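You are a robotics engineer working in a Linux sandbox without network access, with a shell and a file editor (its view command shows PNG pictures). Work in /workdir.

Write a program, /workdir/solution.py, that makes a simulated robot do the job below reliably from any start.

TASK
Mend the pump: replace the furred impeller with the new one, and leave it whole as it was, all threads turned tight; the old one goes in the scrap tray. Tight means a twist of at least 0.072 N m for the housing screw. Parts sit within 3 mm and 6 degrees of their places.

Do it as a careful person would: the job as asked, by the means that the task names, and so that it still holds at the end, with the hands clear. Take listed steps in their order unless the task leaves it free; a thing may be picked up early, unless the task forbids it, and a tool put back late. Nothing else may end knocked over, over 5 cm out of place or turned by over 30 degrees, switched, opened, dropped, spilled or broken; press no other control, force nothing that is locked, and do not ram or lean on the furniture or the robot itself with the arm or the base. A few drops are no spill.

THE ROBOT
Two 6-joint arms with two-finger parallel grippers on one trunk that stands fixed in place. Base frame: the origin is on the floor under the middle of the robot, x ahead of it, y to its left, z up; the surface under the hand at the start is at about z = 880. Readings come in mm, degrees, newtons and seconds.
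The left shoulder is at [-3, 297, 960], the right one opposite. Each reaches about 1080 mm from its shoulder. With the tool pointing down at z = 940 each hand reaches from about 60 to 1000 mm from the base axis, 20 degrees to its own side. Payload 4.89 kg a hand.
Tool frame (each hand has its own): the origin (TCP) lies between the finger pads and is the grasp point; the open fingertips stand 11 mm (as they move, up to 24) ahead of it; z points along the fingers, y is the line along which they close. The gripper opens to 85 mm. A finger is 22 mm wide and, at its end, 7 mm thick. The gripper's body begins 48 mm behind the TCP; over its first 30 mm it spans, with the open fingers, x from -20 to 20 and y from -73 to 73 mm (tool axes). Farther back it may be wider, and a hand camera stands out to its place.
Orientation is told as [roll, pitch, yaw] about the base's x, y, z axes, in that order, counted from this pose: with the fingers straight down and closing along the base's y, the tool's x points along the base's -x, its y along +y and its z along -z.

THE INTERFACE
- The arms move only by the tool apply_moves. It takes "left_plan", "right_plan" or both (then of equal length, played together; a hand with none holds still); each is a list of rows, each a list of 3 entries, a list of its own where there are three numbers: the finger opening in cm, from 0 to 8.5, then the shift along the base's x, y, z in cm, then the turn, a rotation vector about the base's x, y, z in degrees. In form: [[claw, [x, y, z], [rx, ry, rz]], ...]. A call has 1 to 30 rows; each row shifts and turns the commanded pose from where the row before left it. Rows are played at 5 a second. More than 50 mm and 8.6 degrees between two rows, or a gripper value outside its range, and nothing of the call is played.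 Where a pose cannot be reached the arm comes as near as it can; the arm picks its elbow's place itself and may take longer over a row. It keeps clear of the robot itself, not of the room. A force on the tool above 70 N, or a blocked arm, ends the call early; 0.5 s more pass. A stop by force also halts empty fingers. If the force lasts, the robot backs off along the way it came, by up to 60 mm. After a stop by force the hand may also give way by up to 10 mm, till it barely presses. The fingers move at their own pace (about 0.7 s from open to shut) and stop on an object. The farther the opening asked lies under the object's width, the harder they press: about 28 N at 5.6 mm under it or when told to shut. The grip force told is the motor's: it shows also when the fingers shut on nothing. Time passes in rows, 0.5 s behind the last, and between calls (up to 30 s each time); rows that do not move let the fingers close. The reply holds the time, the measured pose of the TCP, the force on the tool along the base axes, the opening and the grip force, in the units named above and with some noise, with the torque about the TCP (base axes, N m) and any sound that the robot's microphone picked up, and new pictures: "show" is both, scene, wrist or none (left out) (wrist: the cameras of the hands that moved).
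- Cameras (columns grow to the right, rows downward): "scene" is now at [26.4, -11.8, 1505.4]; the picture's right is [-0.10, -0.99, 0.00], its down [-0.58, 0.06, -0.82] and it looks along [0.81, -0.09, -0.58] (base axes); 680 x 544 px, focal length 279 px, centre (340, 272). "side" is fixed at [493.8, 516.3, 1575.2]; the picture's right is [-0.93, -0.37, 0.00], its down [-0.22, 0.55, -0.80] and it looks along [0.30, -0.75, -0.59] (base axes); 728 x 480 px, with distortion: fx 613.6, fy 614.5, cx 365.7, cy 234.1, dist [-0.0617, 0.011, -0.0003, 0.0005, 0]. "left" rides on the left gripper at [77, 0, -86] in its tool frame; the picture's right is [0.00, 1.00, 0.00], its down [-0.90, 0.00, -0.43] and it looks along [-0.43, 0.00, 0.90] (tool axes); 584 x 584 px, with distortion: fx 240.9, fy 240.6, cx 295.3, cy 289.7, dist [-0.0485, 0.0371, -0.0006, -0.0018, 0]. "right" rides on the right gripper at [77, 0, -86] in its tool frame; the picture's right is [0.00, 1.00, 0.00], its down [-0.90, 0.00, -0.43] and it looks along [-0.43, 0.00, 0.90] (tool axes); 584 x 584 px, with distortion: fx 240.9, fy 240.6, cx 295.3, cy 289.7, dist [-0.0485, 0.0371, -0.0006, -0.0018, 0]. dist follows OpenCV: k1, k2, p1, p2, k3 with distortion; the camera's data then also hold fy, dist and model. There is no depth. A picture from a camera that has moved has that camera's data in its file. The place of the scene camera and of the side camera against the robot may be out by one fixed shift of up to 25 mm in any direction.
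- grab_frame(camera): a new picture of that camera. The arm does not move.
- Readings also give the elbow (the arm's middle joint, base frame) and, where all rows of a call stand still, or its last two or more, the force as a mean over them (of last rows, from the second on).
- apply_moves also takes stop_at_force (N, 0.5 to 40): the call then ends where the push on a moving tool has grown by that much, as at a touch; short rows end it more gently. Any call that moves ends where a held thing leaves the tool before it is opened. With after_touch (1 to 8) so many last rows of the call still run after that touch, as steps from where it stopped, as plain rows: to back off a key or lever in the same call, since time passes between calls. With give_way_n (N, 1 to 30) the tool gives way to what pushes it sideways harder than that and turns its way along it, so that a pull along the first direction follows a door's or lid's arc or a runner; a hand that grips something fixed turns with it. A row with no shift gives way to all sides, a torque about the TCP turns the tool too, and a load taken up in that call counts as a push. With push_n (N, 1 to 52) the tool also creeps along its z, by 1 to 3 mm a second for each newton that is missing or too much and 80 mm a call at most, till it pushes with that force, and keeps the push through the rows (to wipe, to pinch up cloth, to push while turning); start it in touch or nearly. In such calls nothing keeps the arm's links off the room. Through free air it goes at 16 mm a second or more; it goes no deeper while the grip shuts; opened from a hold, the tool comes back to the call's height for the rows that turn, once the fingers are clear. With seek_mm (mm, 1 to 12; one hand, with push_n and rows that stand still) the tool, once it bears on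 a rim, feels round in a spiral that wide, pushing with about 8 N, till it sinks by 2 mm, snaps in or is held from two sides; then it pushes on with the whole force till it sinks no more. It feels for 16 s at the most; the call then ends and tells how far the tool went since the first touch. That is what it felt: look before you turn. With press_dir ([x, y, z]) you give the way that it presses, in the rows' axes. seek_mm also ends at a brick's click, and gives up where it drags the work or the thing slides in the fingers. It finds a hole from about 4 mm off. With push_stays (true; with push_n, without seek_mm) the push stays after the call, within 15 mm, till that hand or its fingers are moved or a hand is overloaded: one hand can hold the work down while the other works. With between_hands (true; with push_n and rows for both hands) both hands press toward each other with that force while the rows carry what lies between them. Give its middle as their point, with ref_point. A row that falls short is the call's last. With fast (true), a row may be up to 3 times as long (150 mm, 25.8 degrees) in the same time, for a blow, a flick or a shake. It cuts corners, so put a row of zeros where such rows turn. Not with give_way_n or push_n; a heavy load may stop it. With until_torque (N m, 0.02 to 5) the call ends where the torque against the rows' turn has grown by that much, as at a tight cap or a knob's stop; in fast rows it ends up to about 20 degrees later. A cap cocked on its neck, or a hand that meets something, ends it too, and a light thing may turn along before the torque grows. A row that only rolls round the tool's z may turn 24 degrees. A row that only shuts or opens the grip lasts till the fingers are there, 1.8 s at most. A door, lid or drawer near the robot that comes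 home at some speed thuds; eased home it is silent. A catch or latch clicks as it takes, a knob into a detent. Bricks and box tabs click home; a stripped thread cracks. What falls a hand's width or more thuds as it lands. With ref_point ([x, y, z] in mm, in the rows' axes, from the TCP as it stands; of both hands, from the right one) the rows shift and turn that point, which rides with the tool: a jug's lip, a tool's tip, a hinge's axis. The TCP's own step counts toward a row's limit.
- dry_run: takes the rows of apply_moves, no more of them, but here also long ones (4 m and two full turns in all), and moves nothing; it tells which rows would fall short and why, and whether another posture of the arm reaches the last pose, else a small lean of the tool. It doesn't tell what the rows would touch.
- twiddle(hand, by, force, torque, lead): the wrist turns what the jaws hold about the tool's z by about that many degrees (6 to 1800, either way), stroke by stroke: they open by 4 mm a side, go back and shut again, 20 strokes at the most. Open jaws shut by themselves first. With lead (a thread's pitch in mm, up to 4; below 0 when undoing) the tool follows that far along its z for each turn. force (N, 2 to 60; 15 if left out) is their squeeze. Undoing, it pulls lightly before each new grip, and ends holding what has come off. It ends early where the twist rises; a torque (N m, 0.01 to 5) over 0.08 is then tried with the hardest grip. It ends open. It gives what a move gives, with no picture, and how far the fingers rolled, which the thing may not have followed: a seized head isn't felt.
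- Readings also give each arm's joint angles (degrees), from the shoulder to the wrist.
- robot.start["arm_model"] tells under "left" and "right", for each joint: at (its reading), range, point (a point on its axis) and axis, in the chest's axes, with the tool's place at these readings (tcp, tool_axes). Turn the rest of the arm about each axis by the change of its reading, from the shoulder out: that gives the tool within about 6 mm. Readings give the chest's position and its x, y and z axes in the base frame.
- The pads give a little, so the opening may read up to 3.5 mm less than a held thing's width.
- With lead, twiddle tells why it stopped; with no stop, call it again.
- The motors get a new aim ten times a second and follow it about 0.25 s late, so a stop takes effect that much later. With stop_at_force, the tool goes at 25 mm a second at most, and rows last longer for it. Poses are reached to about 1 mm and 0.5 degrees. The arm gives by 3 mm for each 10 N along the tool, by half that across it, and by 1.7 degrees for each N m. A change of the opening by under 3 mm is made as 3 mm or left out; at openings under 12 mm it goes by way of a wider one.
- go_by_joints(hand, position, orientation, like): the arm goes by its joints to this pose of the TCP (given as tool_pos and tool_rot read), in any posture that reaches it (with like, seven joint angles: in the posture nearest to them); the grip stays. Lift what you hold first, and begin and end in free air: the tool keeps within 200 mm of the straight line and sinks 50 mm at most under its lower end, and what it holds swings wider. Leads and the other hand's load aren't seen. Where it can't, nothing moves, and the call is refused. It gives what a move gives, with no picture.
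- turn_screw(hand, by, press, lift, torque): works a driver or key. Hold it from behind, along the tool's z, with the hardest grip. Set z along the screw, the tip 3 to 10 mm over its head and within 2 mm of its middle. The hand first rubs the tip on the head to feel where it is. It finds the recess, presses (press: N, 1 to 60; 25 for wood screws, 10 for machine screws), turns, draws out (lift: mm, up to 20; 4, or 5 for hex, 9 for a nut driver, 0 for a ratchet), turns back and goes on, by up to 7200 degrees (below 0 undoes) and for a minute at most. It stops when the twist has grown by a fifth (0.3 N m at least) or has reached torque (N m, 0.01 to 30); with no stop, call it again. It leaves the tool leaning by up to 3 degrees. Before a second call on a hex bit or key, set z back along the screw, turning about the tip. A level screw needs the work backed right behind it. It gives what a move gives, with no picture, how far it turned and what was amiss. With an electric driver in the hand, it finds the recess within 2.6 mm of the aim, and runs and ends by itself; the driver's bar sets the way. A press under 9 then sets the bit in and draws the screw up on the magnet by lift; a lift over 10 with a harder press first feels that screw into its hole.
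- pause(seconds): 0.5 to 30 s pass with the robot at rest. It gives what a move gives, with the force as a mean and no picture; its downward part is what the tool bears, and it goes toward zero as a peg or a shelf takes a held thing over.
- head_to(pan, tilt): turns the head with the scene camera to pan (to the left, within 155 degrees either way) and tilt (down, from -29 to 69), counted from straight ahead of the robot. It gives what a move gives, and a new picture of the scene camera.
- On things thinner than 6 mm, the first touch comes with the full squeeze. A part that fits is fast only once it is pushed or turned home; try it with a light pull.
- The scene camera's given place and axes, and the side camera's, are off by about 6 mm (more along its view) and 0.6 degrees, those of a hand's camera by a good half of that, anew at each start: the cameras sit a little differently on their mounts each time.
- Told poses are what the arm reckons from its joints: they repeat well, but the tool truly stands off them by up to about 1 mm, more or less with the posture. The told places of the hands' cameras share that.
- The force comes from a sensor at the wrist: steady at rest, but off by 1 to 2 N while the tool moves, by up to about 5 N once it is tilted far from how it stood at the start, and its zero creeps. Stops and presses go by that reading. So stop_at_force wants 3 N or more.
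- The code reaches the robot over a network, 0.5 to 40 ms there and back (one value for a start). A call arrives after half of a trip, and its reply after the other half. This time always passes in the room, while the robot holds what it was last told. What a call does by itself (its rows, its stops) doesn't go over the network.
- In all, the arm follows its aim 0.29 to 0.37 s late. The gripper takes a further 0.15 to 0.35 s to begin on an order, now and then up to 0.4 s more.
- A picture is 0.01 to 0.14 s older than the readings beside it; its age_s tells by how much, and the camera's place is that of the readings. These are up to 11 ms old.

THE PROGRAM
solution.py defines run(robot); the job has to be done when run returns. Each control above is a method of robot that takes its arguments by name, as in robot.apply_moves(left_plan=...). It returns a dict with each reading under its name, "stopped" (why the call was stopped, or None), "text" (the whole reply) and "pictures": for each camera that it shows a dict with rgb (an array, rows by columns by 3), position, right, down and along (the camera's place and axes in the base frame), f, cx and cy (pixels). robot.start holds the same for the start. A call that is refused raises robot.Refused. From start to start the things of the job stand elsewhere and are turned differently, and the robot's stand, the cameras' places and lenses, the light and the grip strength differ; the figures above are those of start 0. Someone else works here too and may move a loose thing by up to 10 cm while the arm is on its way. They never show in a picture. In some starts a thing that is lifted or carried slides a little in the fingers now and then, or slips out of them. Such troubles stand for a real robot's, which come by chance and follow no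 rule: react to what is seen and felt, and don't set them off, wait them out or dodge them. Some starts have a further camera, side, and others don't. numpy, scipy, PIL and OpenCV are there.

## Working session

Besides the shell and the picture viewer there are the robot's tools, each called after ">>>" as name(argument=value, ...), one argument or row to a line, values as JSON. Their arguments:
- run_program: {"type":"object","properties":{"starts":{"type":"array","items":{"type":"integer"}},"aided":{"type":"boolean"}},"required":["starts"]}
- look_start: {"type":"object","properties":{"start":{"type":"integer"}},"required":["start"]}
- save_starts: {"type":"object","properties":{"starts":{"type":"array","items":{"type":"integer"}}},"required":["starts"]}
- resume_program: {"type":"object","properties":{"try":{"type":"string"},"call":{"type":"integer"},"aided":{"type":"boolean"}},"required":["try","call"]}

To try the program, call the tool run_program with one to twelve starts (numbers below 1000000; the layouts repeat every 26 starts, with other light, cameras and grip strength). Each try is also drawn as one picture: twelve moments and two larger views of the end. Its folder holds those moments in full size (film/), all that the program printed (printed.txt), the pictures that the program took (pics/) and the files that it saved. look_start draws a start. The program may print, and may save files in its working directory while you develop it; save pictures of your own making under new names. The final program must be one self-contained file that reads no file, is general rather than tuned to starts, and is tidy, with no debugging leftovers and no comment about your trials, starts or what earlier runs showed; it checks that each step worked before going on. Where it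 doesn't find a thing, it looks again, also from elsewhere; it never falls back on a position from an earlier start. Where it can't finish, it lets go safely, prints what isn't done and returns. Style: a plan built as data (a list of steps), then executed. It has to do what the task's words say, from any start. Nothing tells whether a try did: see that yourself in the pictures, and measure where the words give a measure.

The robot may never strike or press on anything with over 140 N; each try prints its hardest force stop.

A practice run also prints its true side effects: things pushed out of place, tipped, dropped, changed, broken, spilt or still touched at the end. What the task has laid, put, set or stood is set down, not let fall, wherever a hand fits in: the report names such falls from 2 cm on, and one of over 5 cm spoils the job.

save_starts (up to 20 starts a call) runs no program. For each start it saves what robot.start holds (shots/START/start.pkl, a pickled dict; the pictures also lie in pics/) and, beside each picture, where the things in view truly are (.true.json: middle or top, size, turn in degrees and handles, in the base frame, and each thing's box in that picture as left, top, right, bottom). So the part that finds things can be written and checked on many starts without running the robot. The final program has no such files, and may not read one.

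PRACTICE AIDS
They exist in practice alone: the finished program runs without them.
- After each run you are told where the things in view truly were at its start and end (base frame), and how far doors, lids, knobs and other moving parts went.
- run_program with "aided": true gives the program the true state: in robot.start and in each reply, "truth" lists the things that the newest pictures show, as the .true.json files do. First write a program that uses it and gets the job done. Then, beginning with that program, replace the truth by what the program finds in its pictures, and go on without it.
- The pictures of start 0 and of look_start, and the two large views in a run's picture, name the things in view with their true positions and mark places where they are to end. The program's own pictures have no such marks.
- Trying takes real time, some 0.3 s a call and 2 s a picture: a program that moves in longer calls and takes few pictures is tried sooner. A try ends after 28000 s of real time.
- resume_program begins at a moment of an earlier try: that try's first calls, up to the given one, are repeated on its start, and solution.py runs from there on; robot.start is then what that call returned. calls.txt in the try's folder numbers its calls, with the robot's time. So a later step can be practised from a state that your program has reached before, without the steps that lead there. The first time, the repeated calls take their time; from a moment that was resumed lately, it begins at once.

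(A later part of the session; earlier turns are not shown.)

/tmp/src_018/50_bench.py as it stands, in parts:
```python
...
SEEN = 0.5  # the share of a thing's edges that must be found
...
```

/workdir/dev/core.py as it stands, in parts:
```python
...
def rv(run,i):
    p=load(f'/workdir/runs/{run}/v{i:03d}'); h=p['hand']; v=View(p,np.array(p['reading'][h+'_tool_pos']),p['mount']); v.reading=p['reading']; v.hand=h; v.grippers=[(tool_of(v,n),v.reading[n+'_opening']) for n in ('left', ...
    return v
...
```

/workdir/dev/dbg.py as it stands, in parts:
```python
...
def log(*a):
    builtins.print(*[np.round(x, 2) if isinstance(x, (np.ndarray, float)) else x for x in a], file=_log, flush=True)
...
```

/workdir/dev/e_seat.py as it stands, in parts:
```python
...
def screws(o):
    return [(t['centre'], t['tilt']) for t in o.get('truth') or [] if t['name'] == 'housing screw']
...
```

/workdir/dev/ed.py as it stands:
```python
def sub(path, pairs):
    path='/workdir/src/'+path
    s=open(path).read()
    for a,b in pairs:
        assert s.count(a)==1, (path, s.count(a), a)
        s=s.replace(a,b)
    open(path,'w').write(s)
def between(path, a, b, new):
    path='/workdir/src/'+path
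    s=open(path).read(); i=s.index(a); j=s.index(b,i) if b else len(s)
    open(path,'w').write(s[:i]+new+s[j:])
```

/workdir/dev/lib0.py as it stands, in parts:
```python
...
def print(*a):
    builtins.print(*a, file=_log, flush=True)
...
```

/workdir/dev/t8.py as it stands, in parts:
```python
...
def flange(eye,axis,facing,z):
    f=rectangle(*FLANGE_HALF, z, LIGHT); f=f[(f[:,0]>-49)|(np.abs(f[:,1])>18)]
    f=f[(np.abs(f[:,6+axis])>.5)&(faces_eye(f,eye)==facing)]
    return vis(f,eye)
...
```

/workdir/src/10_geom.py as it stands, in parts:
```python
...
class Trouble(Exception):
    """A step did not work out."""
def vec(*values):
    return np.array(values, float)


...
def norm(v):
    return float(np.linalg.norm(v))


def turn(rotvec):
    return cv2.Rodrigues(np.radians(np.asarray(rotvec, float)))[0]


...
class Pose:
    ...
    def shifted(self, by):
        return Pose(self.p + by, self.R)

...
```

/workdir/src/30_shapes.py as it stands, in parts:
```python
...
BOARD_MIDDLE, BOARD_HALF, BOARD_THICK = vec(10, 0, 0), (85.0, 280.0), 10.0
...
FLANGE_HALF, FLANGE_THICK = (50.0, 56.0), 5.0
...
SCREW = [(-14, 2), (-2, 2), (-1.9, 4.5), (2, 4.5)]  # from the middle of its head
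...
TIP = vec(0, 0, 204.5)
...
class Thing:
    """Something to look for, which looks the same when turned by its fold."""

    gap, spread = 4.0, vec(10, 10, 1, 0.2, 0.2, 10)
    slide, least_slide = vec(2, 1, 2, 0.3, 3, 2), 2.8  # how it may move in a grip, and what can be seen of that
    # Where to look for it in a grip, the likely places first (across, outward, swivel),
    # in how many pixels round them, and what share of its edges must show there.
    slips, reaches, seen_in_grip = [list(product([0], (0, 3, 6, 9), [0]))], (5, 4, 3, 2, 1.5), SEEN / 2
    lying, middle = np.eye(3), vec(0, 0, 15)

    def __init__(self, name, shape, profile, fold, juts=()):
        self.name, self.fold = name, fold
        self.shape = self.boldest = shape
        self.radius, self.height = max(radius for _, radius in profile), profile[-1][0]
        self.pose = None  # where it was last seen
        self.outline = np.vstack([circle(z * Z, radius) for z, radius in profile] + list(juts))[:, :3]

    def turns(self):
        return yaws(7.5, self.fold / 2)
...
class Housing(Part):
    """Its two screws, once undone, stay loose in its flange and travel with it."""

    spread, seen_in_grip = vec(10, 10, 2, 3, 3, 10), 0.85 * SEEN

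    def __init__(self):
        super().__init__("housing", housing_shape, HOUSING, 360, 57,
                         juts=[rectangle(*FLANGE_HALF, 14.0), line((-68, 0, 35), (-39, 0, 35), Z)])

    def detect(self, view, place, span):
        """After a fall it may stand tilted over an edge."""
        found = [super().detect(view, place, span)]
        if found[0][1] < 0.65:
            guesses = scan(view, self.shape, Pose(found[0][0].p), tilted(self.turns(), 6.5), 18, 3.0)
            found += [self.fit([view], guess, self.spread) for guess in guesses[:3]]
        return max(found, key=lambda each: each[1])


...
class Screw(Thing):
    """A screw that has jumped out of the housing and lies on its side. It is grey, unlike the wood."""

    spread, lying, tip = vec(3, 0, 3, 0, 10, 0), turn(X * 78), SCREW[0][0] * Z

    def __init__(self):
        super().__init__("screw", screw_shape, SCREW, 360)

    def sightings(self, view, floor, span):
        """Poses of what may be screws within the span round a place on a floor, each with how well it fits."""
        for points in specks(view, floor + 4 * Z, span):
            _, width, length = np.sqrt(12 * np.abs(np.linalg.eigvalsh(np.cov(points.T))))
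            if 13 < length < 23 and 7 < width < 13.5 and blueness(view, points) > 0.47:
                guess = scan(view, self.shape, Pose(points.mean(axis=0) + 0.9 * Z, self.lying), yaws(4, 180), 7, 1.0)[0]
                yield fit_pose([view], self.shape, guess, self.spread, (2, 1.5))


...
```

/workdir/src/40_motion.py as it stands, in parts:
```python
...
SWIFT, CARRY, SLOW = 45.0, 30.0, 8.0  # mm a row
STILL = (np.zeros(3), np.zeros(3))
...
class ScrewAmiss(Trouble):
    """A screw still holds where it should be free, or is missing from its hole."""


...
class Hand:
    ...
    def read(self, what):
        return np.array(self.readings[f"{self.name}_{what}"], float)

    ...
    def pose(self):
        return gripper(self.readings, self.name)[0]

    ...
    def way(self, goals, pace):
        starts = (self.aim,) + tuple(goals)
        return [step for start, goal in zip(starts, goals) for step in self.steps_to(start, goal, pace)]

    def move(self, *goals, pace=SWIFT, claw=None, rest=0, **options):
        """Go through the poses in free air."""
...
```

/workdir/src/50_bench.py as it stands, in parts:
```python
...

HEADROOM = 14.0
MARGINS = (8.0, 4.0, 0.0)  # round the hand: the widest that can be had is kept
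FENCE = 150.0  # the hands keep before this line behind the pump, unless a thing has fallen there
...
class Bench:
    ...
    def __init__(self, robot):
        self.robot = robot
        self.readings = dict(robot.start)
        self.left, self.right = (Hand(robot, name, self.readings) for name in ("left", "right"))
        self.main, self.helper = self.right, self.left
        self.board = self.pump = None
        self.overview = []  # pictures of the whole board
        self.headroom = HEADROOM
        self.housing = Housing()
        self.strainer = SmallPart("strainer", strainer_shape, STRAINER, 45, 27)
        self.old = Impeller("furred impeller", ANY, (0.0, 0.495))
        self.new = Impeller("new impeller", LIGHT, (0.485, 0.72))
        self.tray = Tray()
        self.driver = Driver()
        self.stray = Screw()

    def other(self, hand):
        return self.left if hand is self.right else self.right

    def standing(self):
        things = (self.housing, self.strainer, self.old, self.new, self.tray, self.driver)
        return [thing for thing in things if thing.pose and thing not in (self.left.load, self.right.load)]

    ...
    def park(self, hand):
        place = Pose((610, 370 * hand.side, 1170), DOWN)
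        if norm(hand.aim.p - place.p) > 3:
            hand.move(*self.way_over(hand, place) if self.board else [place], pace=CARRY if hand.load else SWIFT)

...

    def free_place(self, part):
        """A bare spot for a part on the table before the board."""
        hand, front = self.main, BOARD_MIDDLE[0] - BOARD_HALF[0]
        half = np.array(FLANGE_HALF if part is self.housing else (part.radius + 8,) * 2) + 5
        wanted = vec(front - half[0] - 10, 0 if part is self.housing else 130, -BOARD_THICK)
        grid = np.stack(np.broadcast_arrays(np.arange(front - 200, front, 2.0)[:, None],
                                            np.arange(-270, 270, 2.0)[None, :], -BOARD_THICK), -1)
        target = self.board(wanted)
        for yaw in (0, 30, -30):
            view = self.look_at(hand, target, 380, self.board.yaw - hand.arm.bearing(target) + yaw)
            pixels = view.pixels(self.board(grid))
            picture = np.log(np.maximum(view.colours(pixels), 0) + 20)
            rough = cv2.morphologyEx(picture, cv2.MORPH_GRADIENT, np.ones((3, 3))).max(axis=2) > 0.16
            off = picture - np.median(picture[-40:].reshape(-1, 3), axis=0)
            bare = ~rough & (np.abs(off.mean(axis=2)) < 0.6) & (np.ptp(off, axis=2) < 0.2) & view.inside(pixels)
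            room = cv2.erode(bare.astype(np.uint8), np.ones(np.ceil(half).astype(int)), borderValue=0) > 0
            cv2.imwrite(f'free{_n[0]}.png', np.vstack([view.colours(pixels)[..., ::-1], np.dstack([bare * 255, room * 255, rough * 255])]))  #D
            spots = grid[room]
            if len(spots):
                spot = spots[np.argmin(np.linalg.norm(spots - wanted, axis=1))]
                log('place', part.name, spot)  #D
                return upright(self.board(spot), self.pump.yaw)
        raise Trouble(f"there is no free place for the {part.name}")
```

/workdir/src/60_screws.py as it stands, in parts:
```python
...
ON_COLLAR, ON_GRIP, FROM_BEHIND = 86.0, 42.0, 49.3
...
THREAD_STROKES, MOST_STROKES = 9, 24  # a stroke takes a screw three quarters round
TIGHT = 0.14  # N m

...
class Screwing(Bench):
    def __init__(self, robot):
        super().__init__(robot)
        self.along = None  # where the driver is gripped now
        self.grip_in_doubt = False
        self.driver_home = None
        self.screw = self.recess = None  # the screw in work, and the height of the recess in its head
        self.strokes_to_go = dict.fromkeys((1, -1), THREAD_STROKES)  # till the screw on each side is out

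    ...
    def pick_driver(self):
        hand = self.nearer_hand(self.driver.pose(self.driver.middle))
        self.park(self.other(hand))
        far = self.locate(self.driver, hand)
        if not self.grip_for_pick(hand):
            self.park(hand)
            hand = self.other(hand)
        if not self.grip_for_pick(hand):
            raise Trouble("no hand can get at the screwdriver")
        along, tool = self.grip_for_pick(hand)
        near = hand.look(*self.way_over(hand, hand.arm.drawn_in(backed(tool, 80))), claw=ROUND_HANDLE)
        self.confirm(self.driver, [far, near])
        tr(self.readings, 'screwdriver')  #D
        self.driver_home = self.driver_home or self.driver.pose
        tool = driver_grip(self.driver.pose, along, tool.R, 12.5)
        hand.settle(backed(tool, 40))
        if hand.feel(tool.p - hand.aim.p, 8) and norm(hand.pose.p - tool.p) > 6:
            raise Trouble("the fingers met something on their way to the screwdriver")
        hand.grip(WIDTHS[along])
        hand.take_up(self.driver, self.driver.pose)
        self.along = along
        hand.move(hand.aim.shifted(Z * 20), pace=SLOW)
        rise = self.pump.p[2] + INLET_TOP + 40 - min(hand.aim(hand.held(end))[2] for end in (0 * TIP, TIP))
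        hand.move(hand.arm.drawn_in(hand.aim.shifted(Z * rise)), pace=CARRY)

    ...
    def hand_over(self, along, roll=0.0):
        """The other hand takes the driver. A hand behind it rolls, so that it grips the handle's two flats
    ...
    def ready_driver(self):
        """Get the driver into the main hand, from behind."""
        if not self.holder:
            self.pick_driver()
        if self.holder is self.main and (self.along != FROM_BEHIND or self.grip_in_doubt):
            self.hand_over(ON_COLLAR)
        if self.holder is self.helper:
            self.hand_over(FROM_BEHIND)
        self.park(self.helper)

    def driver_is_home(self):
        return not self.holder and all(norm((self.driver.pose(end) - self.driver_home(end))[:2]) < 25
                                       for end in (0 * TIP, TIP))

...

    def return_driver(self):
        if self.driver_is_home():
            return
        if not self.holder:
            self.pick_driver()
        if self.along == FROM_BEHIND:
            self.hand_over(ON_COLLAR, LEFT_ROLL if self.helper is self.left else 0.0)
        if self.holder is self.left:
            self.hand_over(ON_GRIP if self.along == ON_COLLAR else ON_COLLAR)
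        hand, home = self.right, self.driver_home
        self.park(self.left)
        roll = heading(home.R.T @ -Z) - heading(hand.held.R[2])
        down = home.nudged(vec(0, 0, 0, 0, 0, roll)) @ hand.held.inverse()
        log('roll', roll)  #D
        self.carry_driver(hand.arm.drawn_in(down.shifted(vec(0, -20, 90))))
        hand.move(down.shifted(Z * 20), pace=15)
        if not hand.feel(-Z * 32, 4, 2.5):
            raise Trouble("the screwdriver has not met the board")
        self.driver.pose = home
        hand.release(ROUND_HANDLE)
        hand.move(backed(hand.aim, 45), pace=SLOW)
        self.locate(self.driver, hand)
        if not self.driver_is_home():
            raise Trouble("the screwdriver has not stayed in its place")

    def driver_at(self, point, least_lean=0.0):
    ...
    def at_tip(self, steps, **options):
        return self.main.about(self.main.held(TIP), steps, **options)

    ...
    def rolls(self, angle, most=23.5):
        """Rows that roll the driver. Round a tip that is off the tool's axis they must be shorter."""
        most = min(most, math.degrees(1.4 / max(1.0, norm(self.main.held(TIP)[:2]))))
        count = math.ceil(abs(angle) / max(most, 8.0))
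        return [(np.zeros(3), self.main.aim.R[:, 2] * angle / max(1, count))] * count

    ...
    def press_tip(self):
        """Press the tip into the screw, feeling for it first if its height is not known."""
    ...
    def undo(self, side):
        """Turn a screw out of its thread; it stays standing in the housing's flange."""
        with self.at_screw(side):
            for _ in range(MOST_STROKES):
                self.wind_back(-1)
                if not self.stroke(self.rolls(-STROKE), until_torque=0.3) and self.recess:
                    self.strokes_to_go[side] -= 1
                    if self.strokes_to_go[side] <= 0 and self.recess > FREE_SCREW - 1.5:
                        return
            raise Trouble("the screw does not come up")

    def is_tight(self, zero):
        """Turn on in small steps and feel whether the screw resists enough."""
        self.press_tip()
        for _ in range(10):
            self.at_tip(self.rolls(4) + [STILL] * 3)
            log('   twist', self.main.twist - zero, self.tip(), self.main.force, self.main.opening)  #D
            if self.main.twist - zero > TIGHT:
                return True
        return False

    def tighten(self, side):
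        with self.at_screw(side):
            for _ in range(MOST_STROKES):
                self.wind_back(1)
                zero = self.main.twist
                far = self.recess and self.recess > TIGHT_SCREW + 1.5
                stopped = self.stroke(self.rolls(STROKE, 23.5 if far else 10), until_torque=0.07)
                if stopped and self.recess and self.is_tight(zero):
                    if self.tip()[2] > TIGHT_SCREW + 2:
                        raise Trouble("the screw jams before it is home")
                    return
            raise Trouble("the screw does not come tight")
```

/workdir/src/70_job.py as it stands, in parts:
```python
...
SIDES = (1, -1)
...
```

```bash
cd /workdir && awk '/STEP take off the housing/,/STEP take off the strainer/' runs/047_start220/log.txt | grep -v "ease" | cut -c1-150; awk '/STEP tighten the first/,0' runs/047_start220/log.txt | grep -v "ease\|stroke\|  pump\|in hand\|twist" | cut -c1-170
```

```text
STEP take off the housing t 326.1
  pic 33 right
      in hand screwdriver jump 0.46 [ 0.46  0.   -0.  ] [-0.03 -0.   -0.  ] -0.0 pad 0.87 0.49
closing -0.27
grip t 347.7 left [774.7, 17.1, 1036.9] [0.5, -44.4, -90.2] F [-0.7, 0.4, 1.6] T [0.18, -0.25, 0.15] op 27.2 42.5 J 67.0 -78.9 
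taken [-86.13  -0.     4.79] [118.36   0.     6.21]
  pic 34 right
place housing [-135.   62.  -10.]
  pic 35 right
      fit housing [ 795.24 -120.27  955.69] 0.1 0.3 share 0.86 colour 1.0
grip for housing 0 0 8.0
  pic 36 right
      fit housing [ 795.3  -120.39  955.7 ] 0.1 0.2 share 0.73 colour 1.0
      fit housing [ 795.26 -120.38  955.56] 0.1 0.0 share 0.72 colour 1.0
grip t 371.7 right [795.4, -120.5, 1040.7] [-0.3, -0.1, 22.2] F [0.8, -0.3, 0.4] T [0.04, 0.12, -0.01] op 30.8 41.3 J 45.2 -9.7 
   STOP right 380.0 stopped in row 13 (right hand): the held thing left the tool; the commanded pose is now the measured one
TROUBLE the housing has slipped out of the right hand t 380.0
STEP take off the housing t 384.6
  pic 37 right
      fit housing [663.97 -57.85 884.61] 1.5 2.0 share 0.24 colour 1.0
      fit housing [657.73 -40.84 880.42] -6.6 1.0 share 0.72 colour 1.0
      fit housing [659.99 -72.55 890.69] 89.7 0.8 share 0.28 colour 1.0
      fit housing [ 659.75 -104.57  891.62] 90.2 0.3 share 0.34 colour 1.0
      fit housing [660.19 -62.25 889.69] 89.5 1.6 share 0.26 colour 1.0
      fit housing [737.42 -34.77 884.64] 92.3 0.7 share 0.15 colour 1.0
STEP take off the strainer t 388.0
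STEP tighten the first screw t 620.8
  pic 65 left
  pic 66 right
held left [-86.01  -0.19   3.64] [118.46  -0.32   6.8 ] moved [ 0.1  -0.32  0.59] 0.62
closing -90.43
   STOP right 640.9 stopped in row 6 (right hand): the force on the tool changed by as much as was asked; the commanded pose now lies on the row's line, as far along as t
grip t 643.9 right [774.9, -11.0, 1057.6] [44.1, 0.2, -0.3] F [0.5, 0.1, 0.2] T [-0.09, -0.04, 0.06] op 29.1 41.6 J 64.0 12.0 
taken [ -0.74   0.   -49.11] [ -0.61   0.   155.39]
  pic 67 right
  pic 68 right
TROUBLE the screwdriver's tip has not met the screw t 667.8
STEP fetch the first screw t 673.1
  pic 69 right
closing -0.14
grip t 693.5 left [775.8, 19.6, 1037.0] [0.1, -45.1, -89.9] F [1.9, 0.2, 2.0] T [0.23, -0.1, 0.16] op 27.2 41.6 J 67.1 -79.2 
taken [-86.48   0.     4.78] [118.02  -0.     5.14]
  pic 70 left
  pic 71 right
held left [-86.17   0.06   5.72] [118.33   0.13   5.9 ] moved [0.31 0.13 0.75] 0.47
closing 179.53
grip t 718.3 right [818.1, 8.6, 1087.8] [60.0, 0.3, -0.5] F [0.4, -0.3, 0.6] T [-0.12, -0.03, 0.27] op 32.8 41.7 J 57.6 13.5 
taken [-42.1   -0.     6.24] [162.4    0.     5.77]
roll 0.49
   STOP right 733.3 stopped in row 10 (right hand): the force on the tool changed by as much as was asked; the commanded pose now lies on the row's line, as far along as 
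  pic 72 right
      fit screwdriver [ 858.55 -191.98  908.25] -0.8 93.6 share 0.87 colour 1.0
  pic 73 left
      speck 0 [ 666.97 -122.57  894.5 ] 128.95 0.71
      speck 0 [668.28  54.55 894.35] -74.41 0.75
      speck 0 [ 868.88 -116.37  894.45] 128.04 0.58
      speck -10.0 [ 665.08 -129.1   884.45] 129.49 0.71
      speck -10.0 [666.2   54.99 884.39] -74.82 0.84
      speck -10.0 [ 874.74 -122.68  884.39] 128.42 0.64
  pic 74 left
      speck 0 [666.16  54.59 894.44] -75.27 0.5
      speck -10.0 [666.27  55.25 884.44] -72.89 0.58
      room True
grip t 764.1 left [668.2, 49.9, 904.5] [0.2, 0.0, 107.4] F [-0.1, -0.2, 0.8] T [0.0, 0.02, 0.04] op 8.7 42.1 J 79.6 127.8 
  pic 75 left
      mid [794.28 -57.58 983.71]
inserted t 789.1 left [794.7, -54.6, 977.6] [-0.2, 77.9, 90.3] F [-1.8, 0.1, 1.4] T [0.24, -0.07, 0.26] op 8.7 41.7 J 68.4 125.1 
      left [ 0.31 -0.12 -1.69]
STEP tighten the first screw t 796.4
  pic 76 right
      fit screwdriver [ 858.46 -192.34  908.39] -0.8 93.6 share 0.89 colour 1.0
  pic 77 right
      fit screwdriver [ 858.3  -192.3   908.39] -0.7 93.7 share 0.81 colour 1.0
grip t 811.3 right [857.8, -235.0, 917.8] [0.2, -3.5, 89.0] F [0.5, -0.5, 0.5] T [0.02, 0.04, 0.01] op 33.3 42.2 J 52.5 -86.4 
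  pic 78 right
  pic 79 left
held right [-42.14   0.02  13.1 ] [162.36  -0.73  12.28] moved [-0.09 -0.73 -0.35] 0.58
closing -60.33
grip t 832.7 left [774.2, 19.7, 1087.3] [-60.1, 0.1, 0.5] F [-1.7, -0.3, 1.8] T [0.22, -0.09, 0.31] op 27.2 42.1 J 70.3 10.0 
taken [-86.36  -0.     5.4 ] [118.14   0.     5.7 ]
  pic 80 left
  pic 81 right
held left [-86.36  -0.66   5.2 ] [118.14   0.22   5.4 ] moved [ 0.    0.22 -0.31] 0.52
closing -150.14
   STOP right 857.1 stopped in row 6 (right hand): the force on the tool changed by as much as was asked; the commanded pose now lies on the row's line, as far along as t
grip t 860.1 right [774.2, -11.7, 1058.2] [26.6, 38.1, -51.3] F [-1.4, 0.0, 0.6] T [-0.11, -0.11, 0.0] op 29.1 41.9 J 65.1 72.2 
taken [  0.02   0.   -48.99] [  0.32   0.   155.51]
  pic 82 right
  pic 83 right
   STOP right 880.3 stopped in row 7 (right hand): the force on the tool changed by as much as was asked; the commanded pose now lies on the row's line, as far along as t
contact [ 0.04 48.15 14.05]
  pic 84 right
  pic 85 right
  pic 86 right
  pic 87 right
  pic 88 right
  pic 89 right
  pic 90 right
  pic 91 right
   STOP right 968.0 stopped in row 6 (right hand): the torque grew by the amount asked; the commanded pose is now the measured one
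STEP tighten the second screw t 983.4
  pic 92 right
  pic 93 right
TROUBLE the screwdriver's tip has not met the screw t 1003.9
STEP fetch the second screw t 1009.4
  pic 94 right
closing 0.26
grip t 1030.3 left [773.7, 19.1, 1038.0] [-1.5, -45.4, -87.8] F [-2.8, 0.9, 1.8] T [0.07, -0.08, 0.14] op 27.7 42.2 J 67.4 -77.9 
taken [-85.9   -0.     5.96] [118.59  -0.     5.46]
  pic 95 left
  pic 96 right
held left [-85.27  -0.85   6.79] [119.23   0.28   6.81] moved [0.63 0.28 1.35] 0.4
closing 179.85
grip t 1056.0 right [817.4, 7.3, 1088.4] [60.3, -0.4, -0.3] F [-0.6, -0.7, 0.6] T [0.0, -0.12, 0.08] op 33.3 41.9 J 58.2 13.1 
taken [-42.3   -0.     6.04] [162.2    0.     5.31]
roll 0.38
   STOP right 1066.9 stopped in row 18 (right hand): the held thing left the tool; the commanded pose is now the measured one
TROUBLE the screwdriver has slipped out of the right hand t 1066.9
STEP fetch the second screw t 1076.6
  pic 97 right
      speck 0 [ 667.86 -134.42  894.43] 129.08 1.0
      speck 0 [ 753.01 -102.75  894.53] -72.42 0.49
      speck -10.0 [ 665.68 -129.77  884.47] 128.36 0.94
  pic 98 right
      speck 0 [ 665.59 -128.97  894.46] 130.1 0.6
      speck -10.0 [ 666.13 -128.89  884.49] 127.39 0.72
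      room False
  pic 99 right
      speck 0 [ 663.86 -130.92  894.49] 124.87 0.81
      speck -10.0 [ 666.4  -128.8   884.58] 125.68 0.84
  pic 100 right
      speck 0 [ 665.57 -129.16  894.49] 129.03 0.65
      speck -10.0 [ 665.83 -129.21  884.43] 127.61 0.63
      room False
  pic 101 right
      speck 0 [ 663.55 -128.03  894.48] 129.67 0.81
      speck -10.0 [ 666.28 -129.36  884.42] 127.91 0.92
  pic 102 right
      speck 0 [ 665.57 -128.83  894.47] 130.09 0.63
      speck -10.0 [ 666.09 -128.82  884.49] 129.53 0.67
      room True
grip t 1118.3 right [662.5, -125.2, 904.7] [0.0, 0.1, -50.6] F [0.2, -0.8, 0.0] T [0.13, 0.02, 0.01] op 8.7 41.3 J 88.1 65.0 
  pic 103 right
      mid [ 795.39 -184.31  983.4 ]
   STOP right 1146.5 stopped in row 4 (right hand): the force on the tool changed by as much as was asked; the commanded pose now lies on the row's line, as far along as 
inserted t 1146.5 right [794.5, -186.9, 976.9] [1.8, 77.5, -87.6] F [0.2, -0.3, -0.8] T [0.03, -0.06, 0.0] op 8.7 41.6 J 71.4 46.8 stopped in row 4 (right hand): the forc
      left [-0.7   0.71 -1.85]
STEP tighten the second screw t 1154.0
  pic 104 right
      fit screwdriver [ 860.05 -211.96  893.99] -2.2 93.1 share 0.21 colour 1.0
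      fit screwdriver [ 857.9  -213.32  906.91] 1.4 93.1 share 0.85 colour 1.0
      fit screwdriver [ 859.67 -309.16  902.1 ] 179.7 93.0 share 0.2 colour 1.0
      fit screwdriver [ 885.56 -214.55  902.23] -15.4 93.0 share 0.2 colour 1.0
  pic 105 right
      fit screwdriver [ 857.54 -213.35  908.3 ] 1.5 93.7 share 0.83 colour 1.0
grip t 1170.8 right [858.5, -255.8, 917.6] [-0.4, -3.5, 91.8] F [-0.2, -0.5, 0.2] T [0.18, -0.03, 0.01] op 33.6 41.8 J 54.1 -90.6 
  pic 106 right
  pic 107 left
held right [-41.72  -0.4   13.18] [162.77   0.34  11.88] moved [ 0.08  0.34 -0.81] 0.49
closing -59.48
grip t 1192.4 left [773.8, 19.8, 1088.5] [-60.3, 0.6, 0.2] F [-1.5, 0.6, 2.5] T [0.23, -0.12, 0.05] op 27.7 41.5 J 69.9 9.3 
taken [-85.66  -0.     6.56] [118.84   0.     5.92]
  pic 108 left
  pic 109 right
held left [-85.88  -0.55   6.45] [118.62   0.26   6.51] moved [-0.22  0.26  0.59] 0.57
closing -149.21
   STOP right 1215.5 stopped in row 6 (right hand): the force on the tool changed by as much as was asked; the commanded pose now lies on the row's line, as far along as 
grip t 1218.6 right [774.8, -11.6, 1059.0] [27.4, 37.4, -49.7] F [-1.2, -0.8, 0.6] T [0.0, 0.0, 0.04] op 28.8 41.8 J 64.8 70.7 
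taken [  0.22   0.   -49.09] [  0.41  -0.   155.41]
  pic 110 right
  pic 111 right
   STOP right 1242.2 stopped in row 8 (right hand): the force on the tool changed by as much as was asked; the commanded pose now lies on the row's line, as far along as 
contact [  0.21 -47.22  12.84]
  pic 112 right
  pic 113 right
  pic 114 right
  pic 115 right
  pic 116 right
  pic 117 right
  pic 118 right
  pic 119 right
   STOP right 1333.2 stopped in row 6 (right hand): the torque grew by the amount asked; the commanded pose is now the measured one
STEP put the screwdriver back t 1345.5
  pic 120 right
closing -0.38
grip t 1368.1 left [774.7, 18.1, 1038.5] [0.0, -45.3, -89.8] F [-1.6, 1.0, 1.6] T [0.11, -0.08, 0.1] op 27.7 41.8 J 67.1 -79.0 
taken [-86.03   0.     7.44] [118.46  -0.     5.58]
  pic 121 left
  pic 122 right
held left [-85.37  -0.25   8.42] [119.12   0.42   7.04] moved [0.66 0.42 1.46] 0.45
closing -179.93
grip t 1390.8 right [817.5, 7.3, 1088.7] [60.1, 0.1, -0.3] F [-0.3, -0.2, 0.8] T [0.08, -0.08, -0.08] op 33.3 41.8 J 57.8 13.0 
taken [-42.27   0.     6.09] [162.23   0.     5.81]
roll 0.15
   STOP right 1401.6 stopped in row 18 (right hand): the held thing left the tool; the commanded pose is now the measured one
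TROUBLE the screwdriver has slipped out of the right hand t 1401.6
STEP put the screwdriver back t 1411.7
STEP clear the hands t 1411.7
```

```bash
cd /workdir && tail -48 runs/047_start216/log.txt | cut -c1-170; python3 - <<'E'
import glob,re
for f in sorted(glob.glob('/workdir/runs/0[34]*/log.txt')):
    L=open(f).read().split('\n'); g={}
    for l in L:
        m=re.match(r'grip t (\S+) (\w+)',l)
        if m: g[m[2]]=float(m[1])
        m=re.match(r'TROUBLE the (.*) has slipped out of the (\w+) hand t (\S+)',l)
        if m: print(f[14:26],m[1],m[2],m[3],'since grip',round(float(m[3])-g.get(m[2],0),1))
E
```

```text
TROUBLE the screwdriver's tip has not met the screw t 1331.3
STEP fetch the first screw t 1337.0
  pic 140 right
      in hand screwdriver jump 0.7 [ 0.59 -0.   -0.  ] [-0.69  0.   -0.01] -0.0 pad 0.72 0.52
closing 0.01
grip t 1356.3 left [776.1, 69.6, 1037.6] [0.1, -45.3, -90.6] F [0.5, -0.6, -1.9] T [-0.13, -0.04, 0.08] op 27.5 37.7 J 69.3 -85.7 
taken [-86.11   0.     5.52] [118.39   0.     5.03]
  pic 141 left
  pic 142 right
held left [-86.4   -0.6    7.29] [118.1   -0.48   6.03] moved [-0.29 -0.48  1.  ] 0.57
closing -179.72
grip t 1380.4 right [820.3, 58.1, 1088.4] [60.1, 0.2, -0.7] F [1.7, -1.6, 1.4] T [-0.06, 0.12, 0.11] op 33.3 38.3 J 53.2 20.7 
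taken [-41.64   0.     6.64] [162.85   0.     4.91]
roll -0.15
   STOP right 1391.5 stopped in row 18 (right hand): the held thing left the tool; the commanded pose is now the measured one
TROUBLE the screwdriver has slipped out of the right hand t 1391.5
STEP fetch the first screw t 1401.2
  pic 143 left
  pic 144 left
  pic 145 left
      speck 0 [795.06 -89.51 894.64] 62.47 0.6
  pic 146 left
  pic 147 left
      speck 0 [ 842.32 -138.81  894.58] 115.01 0.58
  pic 148 left
  pic 149 left
      speck 0 [ 581.26 -234.4   894.66] -167.32 0.62
      speck 0 [ 591.47 -429.6   894.83] -95.8 0.53
      speck -10.0 [ 582.09 -238.17  884.63] -168.27 0.58
  pic 150 left
STEP tighten the first screw t 1431.8
  pic 151 right
      fit screwdriver [ 854.88 -163.61  885.01] -1.1 93.2 share 0.07 colour 1.0
      fit screwdriver [ 961.75 -165.54  897.05] -1.7 93.0 share 0.82 colour 1.0
      fit screwdriver [ 955.24 -262.32  907.05] -178.7 92.9 share 0.36 colour 1.0
      fit screwdriver [871.12 -74.31 903.57] -176.2 93.0 share 0.3 colour 1.0
  pic 152 right
      fit screwdriver [ 961.55 -165.23  897.25] -1.7 93.1 share 0.85 colour 1.0
  pic 153 right
      fit screwdriver [ 960.77 -165.52  898.9 ] -1.5 93.9 share 0.56 colour 1.0
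grip t 1450.2 right [956.8, -207.9, 909.1] [-15.4, -4.1, 88.8] F [0.6, -0.8, 0.8] T [0.06, 0.13, 0.05] op 33.9 37.1 J 41.5 -83.6 
  pic 154 right
  pic 155 left
TROUBLE the screwdriver is not to be made out in the hand t 1461.5
roll -15.44
   STOP right 1482.0 stopped in row 10 (right hand): the force on the tool changed by as much as was asked; the commanded pose now lies on the row's line, as far along as
  pic 156 right
      fit screwdriver [ 850.68 -142.85  908.33] -0.1 93.5 share 0.87 colour 1.0
035_start100 screwdriver left 732.9 since grip 65.8
035_start100 screwdriver left 829.0 since grip 26.3
035_start105 screwdriver left 698.4 since grip 26.2
035_start107 screwdriver left 1194.8 since grip 59.7
035_start108 furred impeller right 481.5 since grip 1.9
035_start109 new impeller left 509.2 since grip 4.7
035_start110 screwdriver right 726.6 since grip 61.8
037_start130 screwdriver left 349.8 since grip 7.2
040_start201 strainer right 431.3 since grip 7.4
040_start205 screwdriver right 80.8 since grip 3.3
040_start211 housing left 557.2 since grip 6.6
044_start307 screwdriver right 83.1 since grip 3.1
047_start214 screwdriver right 81.1 since grip 2.6
047_start216 screwdriver right 1391.5 since grip 11.1
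047_start220 housing right 380.0 since grip 8.3
047_start220 screwdriver right 1066.9 since grip 10.9
047_start220 screwdriver right 1401.6 since grip 10.8
```

```bash
cd /workdir && grep -h -B4 "^      mid" runs/046_start*/log.txt runs/047_start220/log.txt | grep "  pump" | cut -c1-80; grep -h "^PULL" runs/046_start*/log.txt | tr '\n' ' '; grep -h -A2 "^inserted" runs/046_start*/log.txt | grep "  left" | tr '\n' ' '; python3 - <<'E'
import sys; sys.path.insert(0,'/workdir/dev')
from core import *
ims=[rv('047_start220',i).rgb for i in (74,75,102,103)]+[rv('047_start216',i).rgb for i in (154,155)]
cv2.imwrite('/tmp/a.png',np.vstack([np.hstack(ims[:3]),np.hstack(ims[3:])])[...,::-1])
E
```

```text
      pump [-0.42  0.25 -0.49] 0.88
      pump [-0.99 -0.9  -1.76] 0.8
      pump [-0.01 -0.23 -0.52] 0.81
      pump [-0.2   0.56 -0.74] 0.75
      pump [ 0.24  0.23 -0.63] 0.74
      pump [-0.11  0.16 -0.01] 0.81
      pump [ 0.3  -0.02 -0.17] 0.83
      pump [ 0.64  0.33 -0.69] 0.54
      pump [-0.22  0.14 -0.4 ] 0.87
      pump [-0.32  1.15 -0.5 ] 0.69
      pump [-0.8   0.36  1.33] 0.72
      pump [0.58 0.26 0.04] 0.75
      pump [-0.13 -0.02 -0.01] 0.87
      pump [1.12 0.57 0.6 ] 0.82
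      pump [ 0.45  0.12 -0.36] 0.61
      pump [ 0.34 -0.24 -0.5 ] 0.9
      pump [-0.08  0.22 -0.64] 0.92
PULL 8.7 PULL 8.7 PULL 8.7 PULL 8.8 PULL 8.8 PULL 8.8 PULL 30.4 PULL 0.0 PULL 30.4 PULL 9.0 PULL 0.0 PULL 0.0 PULL 8.8 PULL 8.8 PULL 8.8 PULL 8.8 PULL 8.8 PULL 8.8 PULL 30.4 PULL 0.0 PULL 30.4 PULL 0.0 PULL 8.8 PULL 0.0 PULL 0.0 PULL 0.0 PULL 0.0 PULL 8.7 PULL 8.7 PULL 8.7 PULL 8.8 PULL 8.8 PULL 0.0 PULL 8.7 PULL 8.7 PULL 8.7       left [-0.21  0.67 -2.4 ]       left [ 0.94 -0.7  -1.44]       left [0.7  0.38 0.5 ]       left [-0.11  0.54 -1.99]       left [-0.73  0.17 -1.49]       left [ 0.67 -0.52 -0.12]       left [0.12 0.52 0.39]       left [-0.08  0.15 -2.08]       left [-0.41 -0.34 -1.58]       left [ 0.04 -0.38  0.86]       left [ 0.88  0.74 -0.16]       left [ 0.06 -0.44 -1.29]       left [ 0.22 -0.26 -1.9 ]       left [-0.4  -0.51 -1.1 ]       left [ 0.04 -0.25  0.12] 
```

View /tmp/a.png

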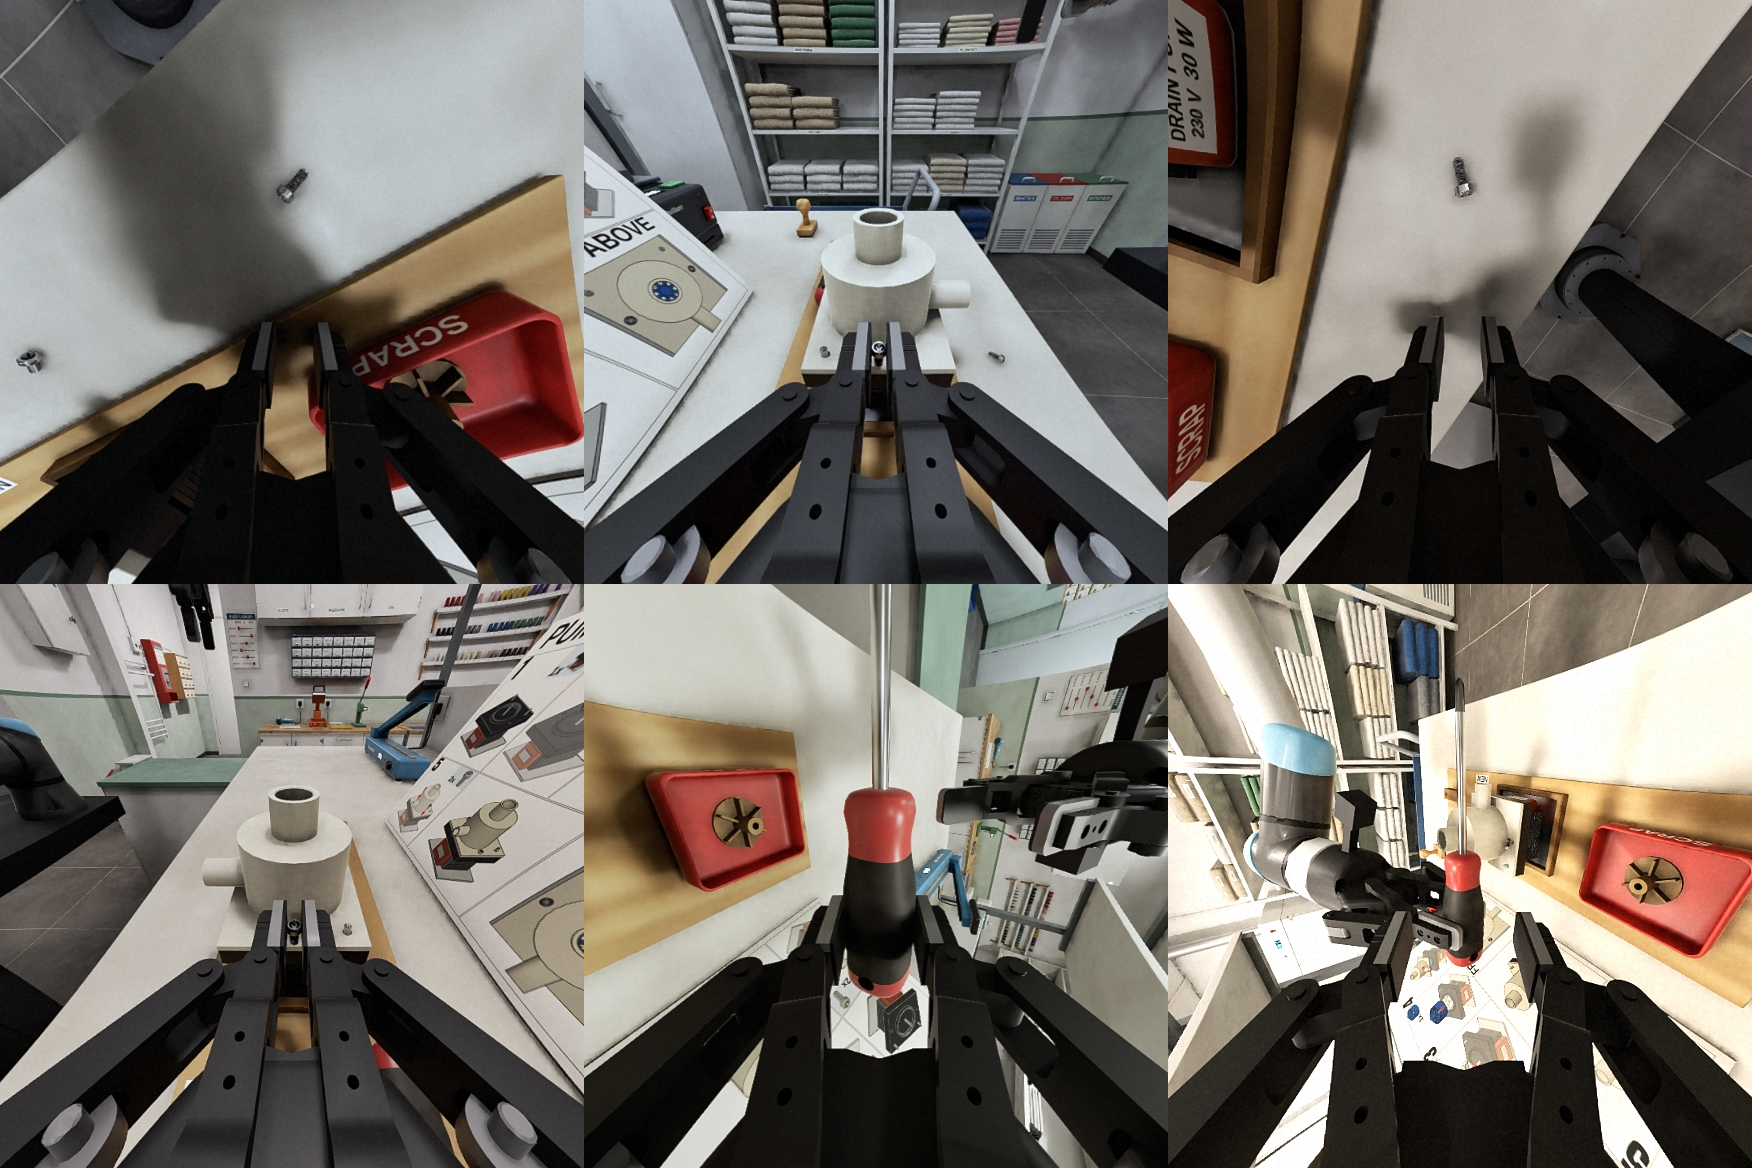

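```bash
cd /workdir && python3 - <<'E'
import sys; sys.path.insert(0,'dev')
from ed import *
# shapes
sub('30_shapes.py',[('''    """Its two screws, once undone, stay loose in its flange and travel with it."""

''',''),
('''    """A screw that has jumped out of the housing and lies on its side. It is grey, unlike the wood."""

    spread, lying, tip = vec(3, 0, 3, 0, 10, 0), turn(X * 78), SCREW[0][0] * Z
''','''    """A loose screw, which lies on its side. It is grey, unlike the wood."""

    spread, tip, middle = vec(3, 0, 3, 0, 10, 0), SCREW[0][0] * Z, SCREW[0][0] * Z / 2
    tilt = 78.0
    lying = turn(X * tilt)
''')])
sub('40_motion.py',[('''    """A screw still holds where it should be free, or is missing from its hole."""''','''    """A screw still holds where it should be free, or is missing from its hole."""''')])
# bench
sub('50_bench.py',[("        self.stray = Screw()\n","        self.screws = {side: Screw() for side in SIDES}\n"),
("HEADROOM = 14.0\n","SIDES = (1, -1)  # left and right\nHEADROOM = 14.0\n"),
('''    def standing(self):''','''    def hand_on(self, side):
        return self.left if side > 0 else self.right

    def standing(self):'''),
('''    def free_place(self, part):
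        """A bare spot for a part on the table before the board."""
        hand, front = self.main, BOARD_MIDDLE[0] - BOARD_HALF[0]
        half = np.array(FLANGE_HALF if part is self.housing else (part.radius + 8,) * 2) + 5
        wanted = vec(front - half[0] - 10, 0 if part is self.housing else 130, -BOARD_THICK)
''','''    def free_place(self, thing, hand, aside):
        """A bare spot on the table before the board, about that far to the left of the pump."""
        front, half = BOARD_MIDDLE[0] - BOARD_HALF[0], np.array(thing.footprint) + 5
        wanted = vec(front - half[0] - 10, aside, -BOARD_THICK)
'''),
('''            room = cv2.erode(''','''            for screw in self.screws.values():
                if screw.pose:
                    bare &= np.linalg.norm(self.board(grid) - screw.pose(screw.middle), axis=-1) > 18
            room = cv2.erode('''),
("log('place', part.name, spot)","log('place', thing.name, spot)"),
("there is no free place for the {part.name}","there is no free place for the {thing.name}"),
])
sub('30_shapes.py',[('''    lying, middle = np.eye(3), vec(0, 0, 15)
''','''    lying, middle = np.eye(3), vec(0, 0, 15)
    footprint = (38.0, 38.0)  # half the size of the bare spot that it is set down on
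'''),
('''    spread, seen_in_grip = vec(10, 10, 2, 3, 3, 10), 0.85 * SEEN
''','''    spread, seen_in_grip, footprint = vec(10, 10, 2, 3, 3, 10), 0.85 * SEEN, FLANGE_HALF
''')])
# driver
sub('60_screws.py',[("        self.driver_home = None\n","        self.driver_home, self.driver_is_home = None, True\n"),
("        self.along = along\n        hand.move(hand.aim.shifted(Z * 20), pace=SLOW)","        self.along, self.driver_is_home = along, False\n        hand.move(hand.aim.shifted(Z * 20), pace=SLOW)"),
('''        if not self.driver_is_home():
            raise Trouble("the screwdriver has not stayed in its place")
''','''        self.driver_is_home = all(norm((self.driver.pose(end) - home(end))[:2]) < 25 for end in (0 * TIP, TIP))
        if not self.driver_is_home:
            raise Trouble("the screwdriver has not stayed in its place")

    def make_free(self, hand):
        """Put the driver away and clear the other hand out of this one's way."""
        self.return_driver()
        self.park(self.other(hand))
'''),
('''        """Turn a screw out of its thread; it stays standing in the housing's flange."""''','''        """Turn a screw out of its thread; it stays standing in its hole."""'''),
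])
between('60_screws.py','    def driver_is_home(self):','        if not self.holder:\n            self.pick_driver()\n        if self.along == FROM_BEHIND:\n            self.hand_over(ON_COLLAR, LEFT','''    def return_driver(self):
        if self.driver_is_home:
            return
''')
between('60_screws.py','    def is_tight(self, zero):','    def tighten(','''    def is_tight(self, zero):
        """Turn on in small steps and feel whether the screw resists enough.
        Then take the twist off again, or the tip would bind in the screw and lift the pump."""
        hand = self.main
        self.press_tip()
        for _ in range(10):
            self.at_tip(self.rolls(4) + [STILL] * 3)
            log('   twist', self.main.twist - zero, self.tip(), self.main.force, self.main.opening)  #D
            tight = hand.twist - zero > TIGHT
            if tight:
                break
        for _ in range(12):
            if hand.twist - zero < SLACK:
                break
            self.at_tip(self.rolls(-3) + [STILL] * 3)
            log('   twist back', self.main.twist - zero, self.tip(), self.main.force, self.main.opening)  #D
        return tight

''')
sub('60_screws.py',[("TIGHT = 0.14  # N m","TIGHT, SLACK = 0.14, 0.03  # N m")])
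E
grep -h "twist " runs/047_start21[2-5]/log.txt runs/047_start22[1-3]/log.txt | awk '{printf "%s ", $2} $2>0.135{print ""}'; grep -h "  stroke" runs/047_start21[2-5]/log.txt | awk '{print $(NF-1)}' | sort -n | uniq -c | tr '\n' ' '
```

```text
0.01 0.06 0.09 0.13 0.15 
-0.01 0.05 0.08 0.12 0.12 0.15 
0.0 0.06 0.07 0.1 0.09 0.11 0.16 
-0.01 -0.0 0.09 0.09 0.1 0.13 0.13 0.2 
0.02 0.03 0.1 0.11 0.16 
0.01 0.01 0.08 0.1 0.14 
-0.0 0.03 0.04 0.06 0.09 0.09 0.12 0.17 
0.01 0.06 0.05 0.1 0.12 0.14 
0.04 0.02 0.11 0.16 
0.01 0.05 0.07 0.14 
0.15 
0.05 0.06 0.1 0.14 
0.01 0.07 0.13 0.13 0.14 
0.02 0.07 0.06 0.09 0.12 0.12 0.17 
      1 -0.14       1 -0.1       1 -0.08       1 -0.05       3 -0.04      14 -0.03      37 -0.02      45 -0.01       9 -0.0      13 0.0       9 0.01       1 0.02 
```

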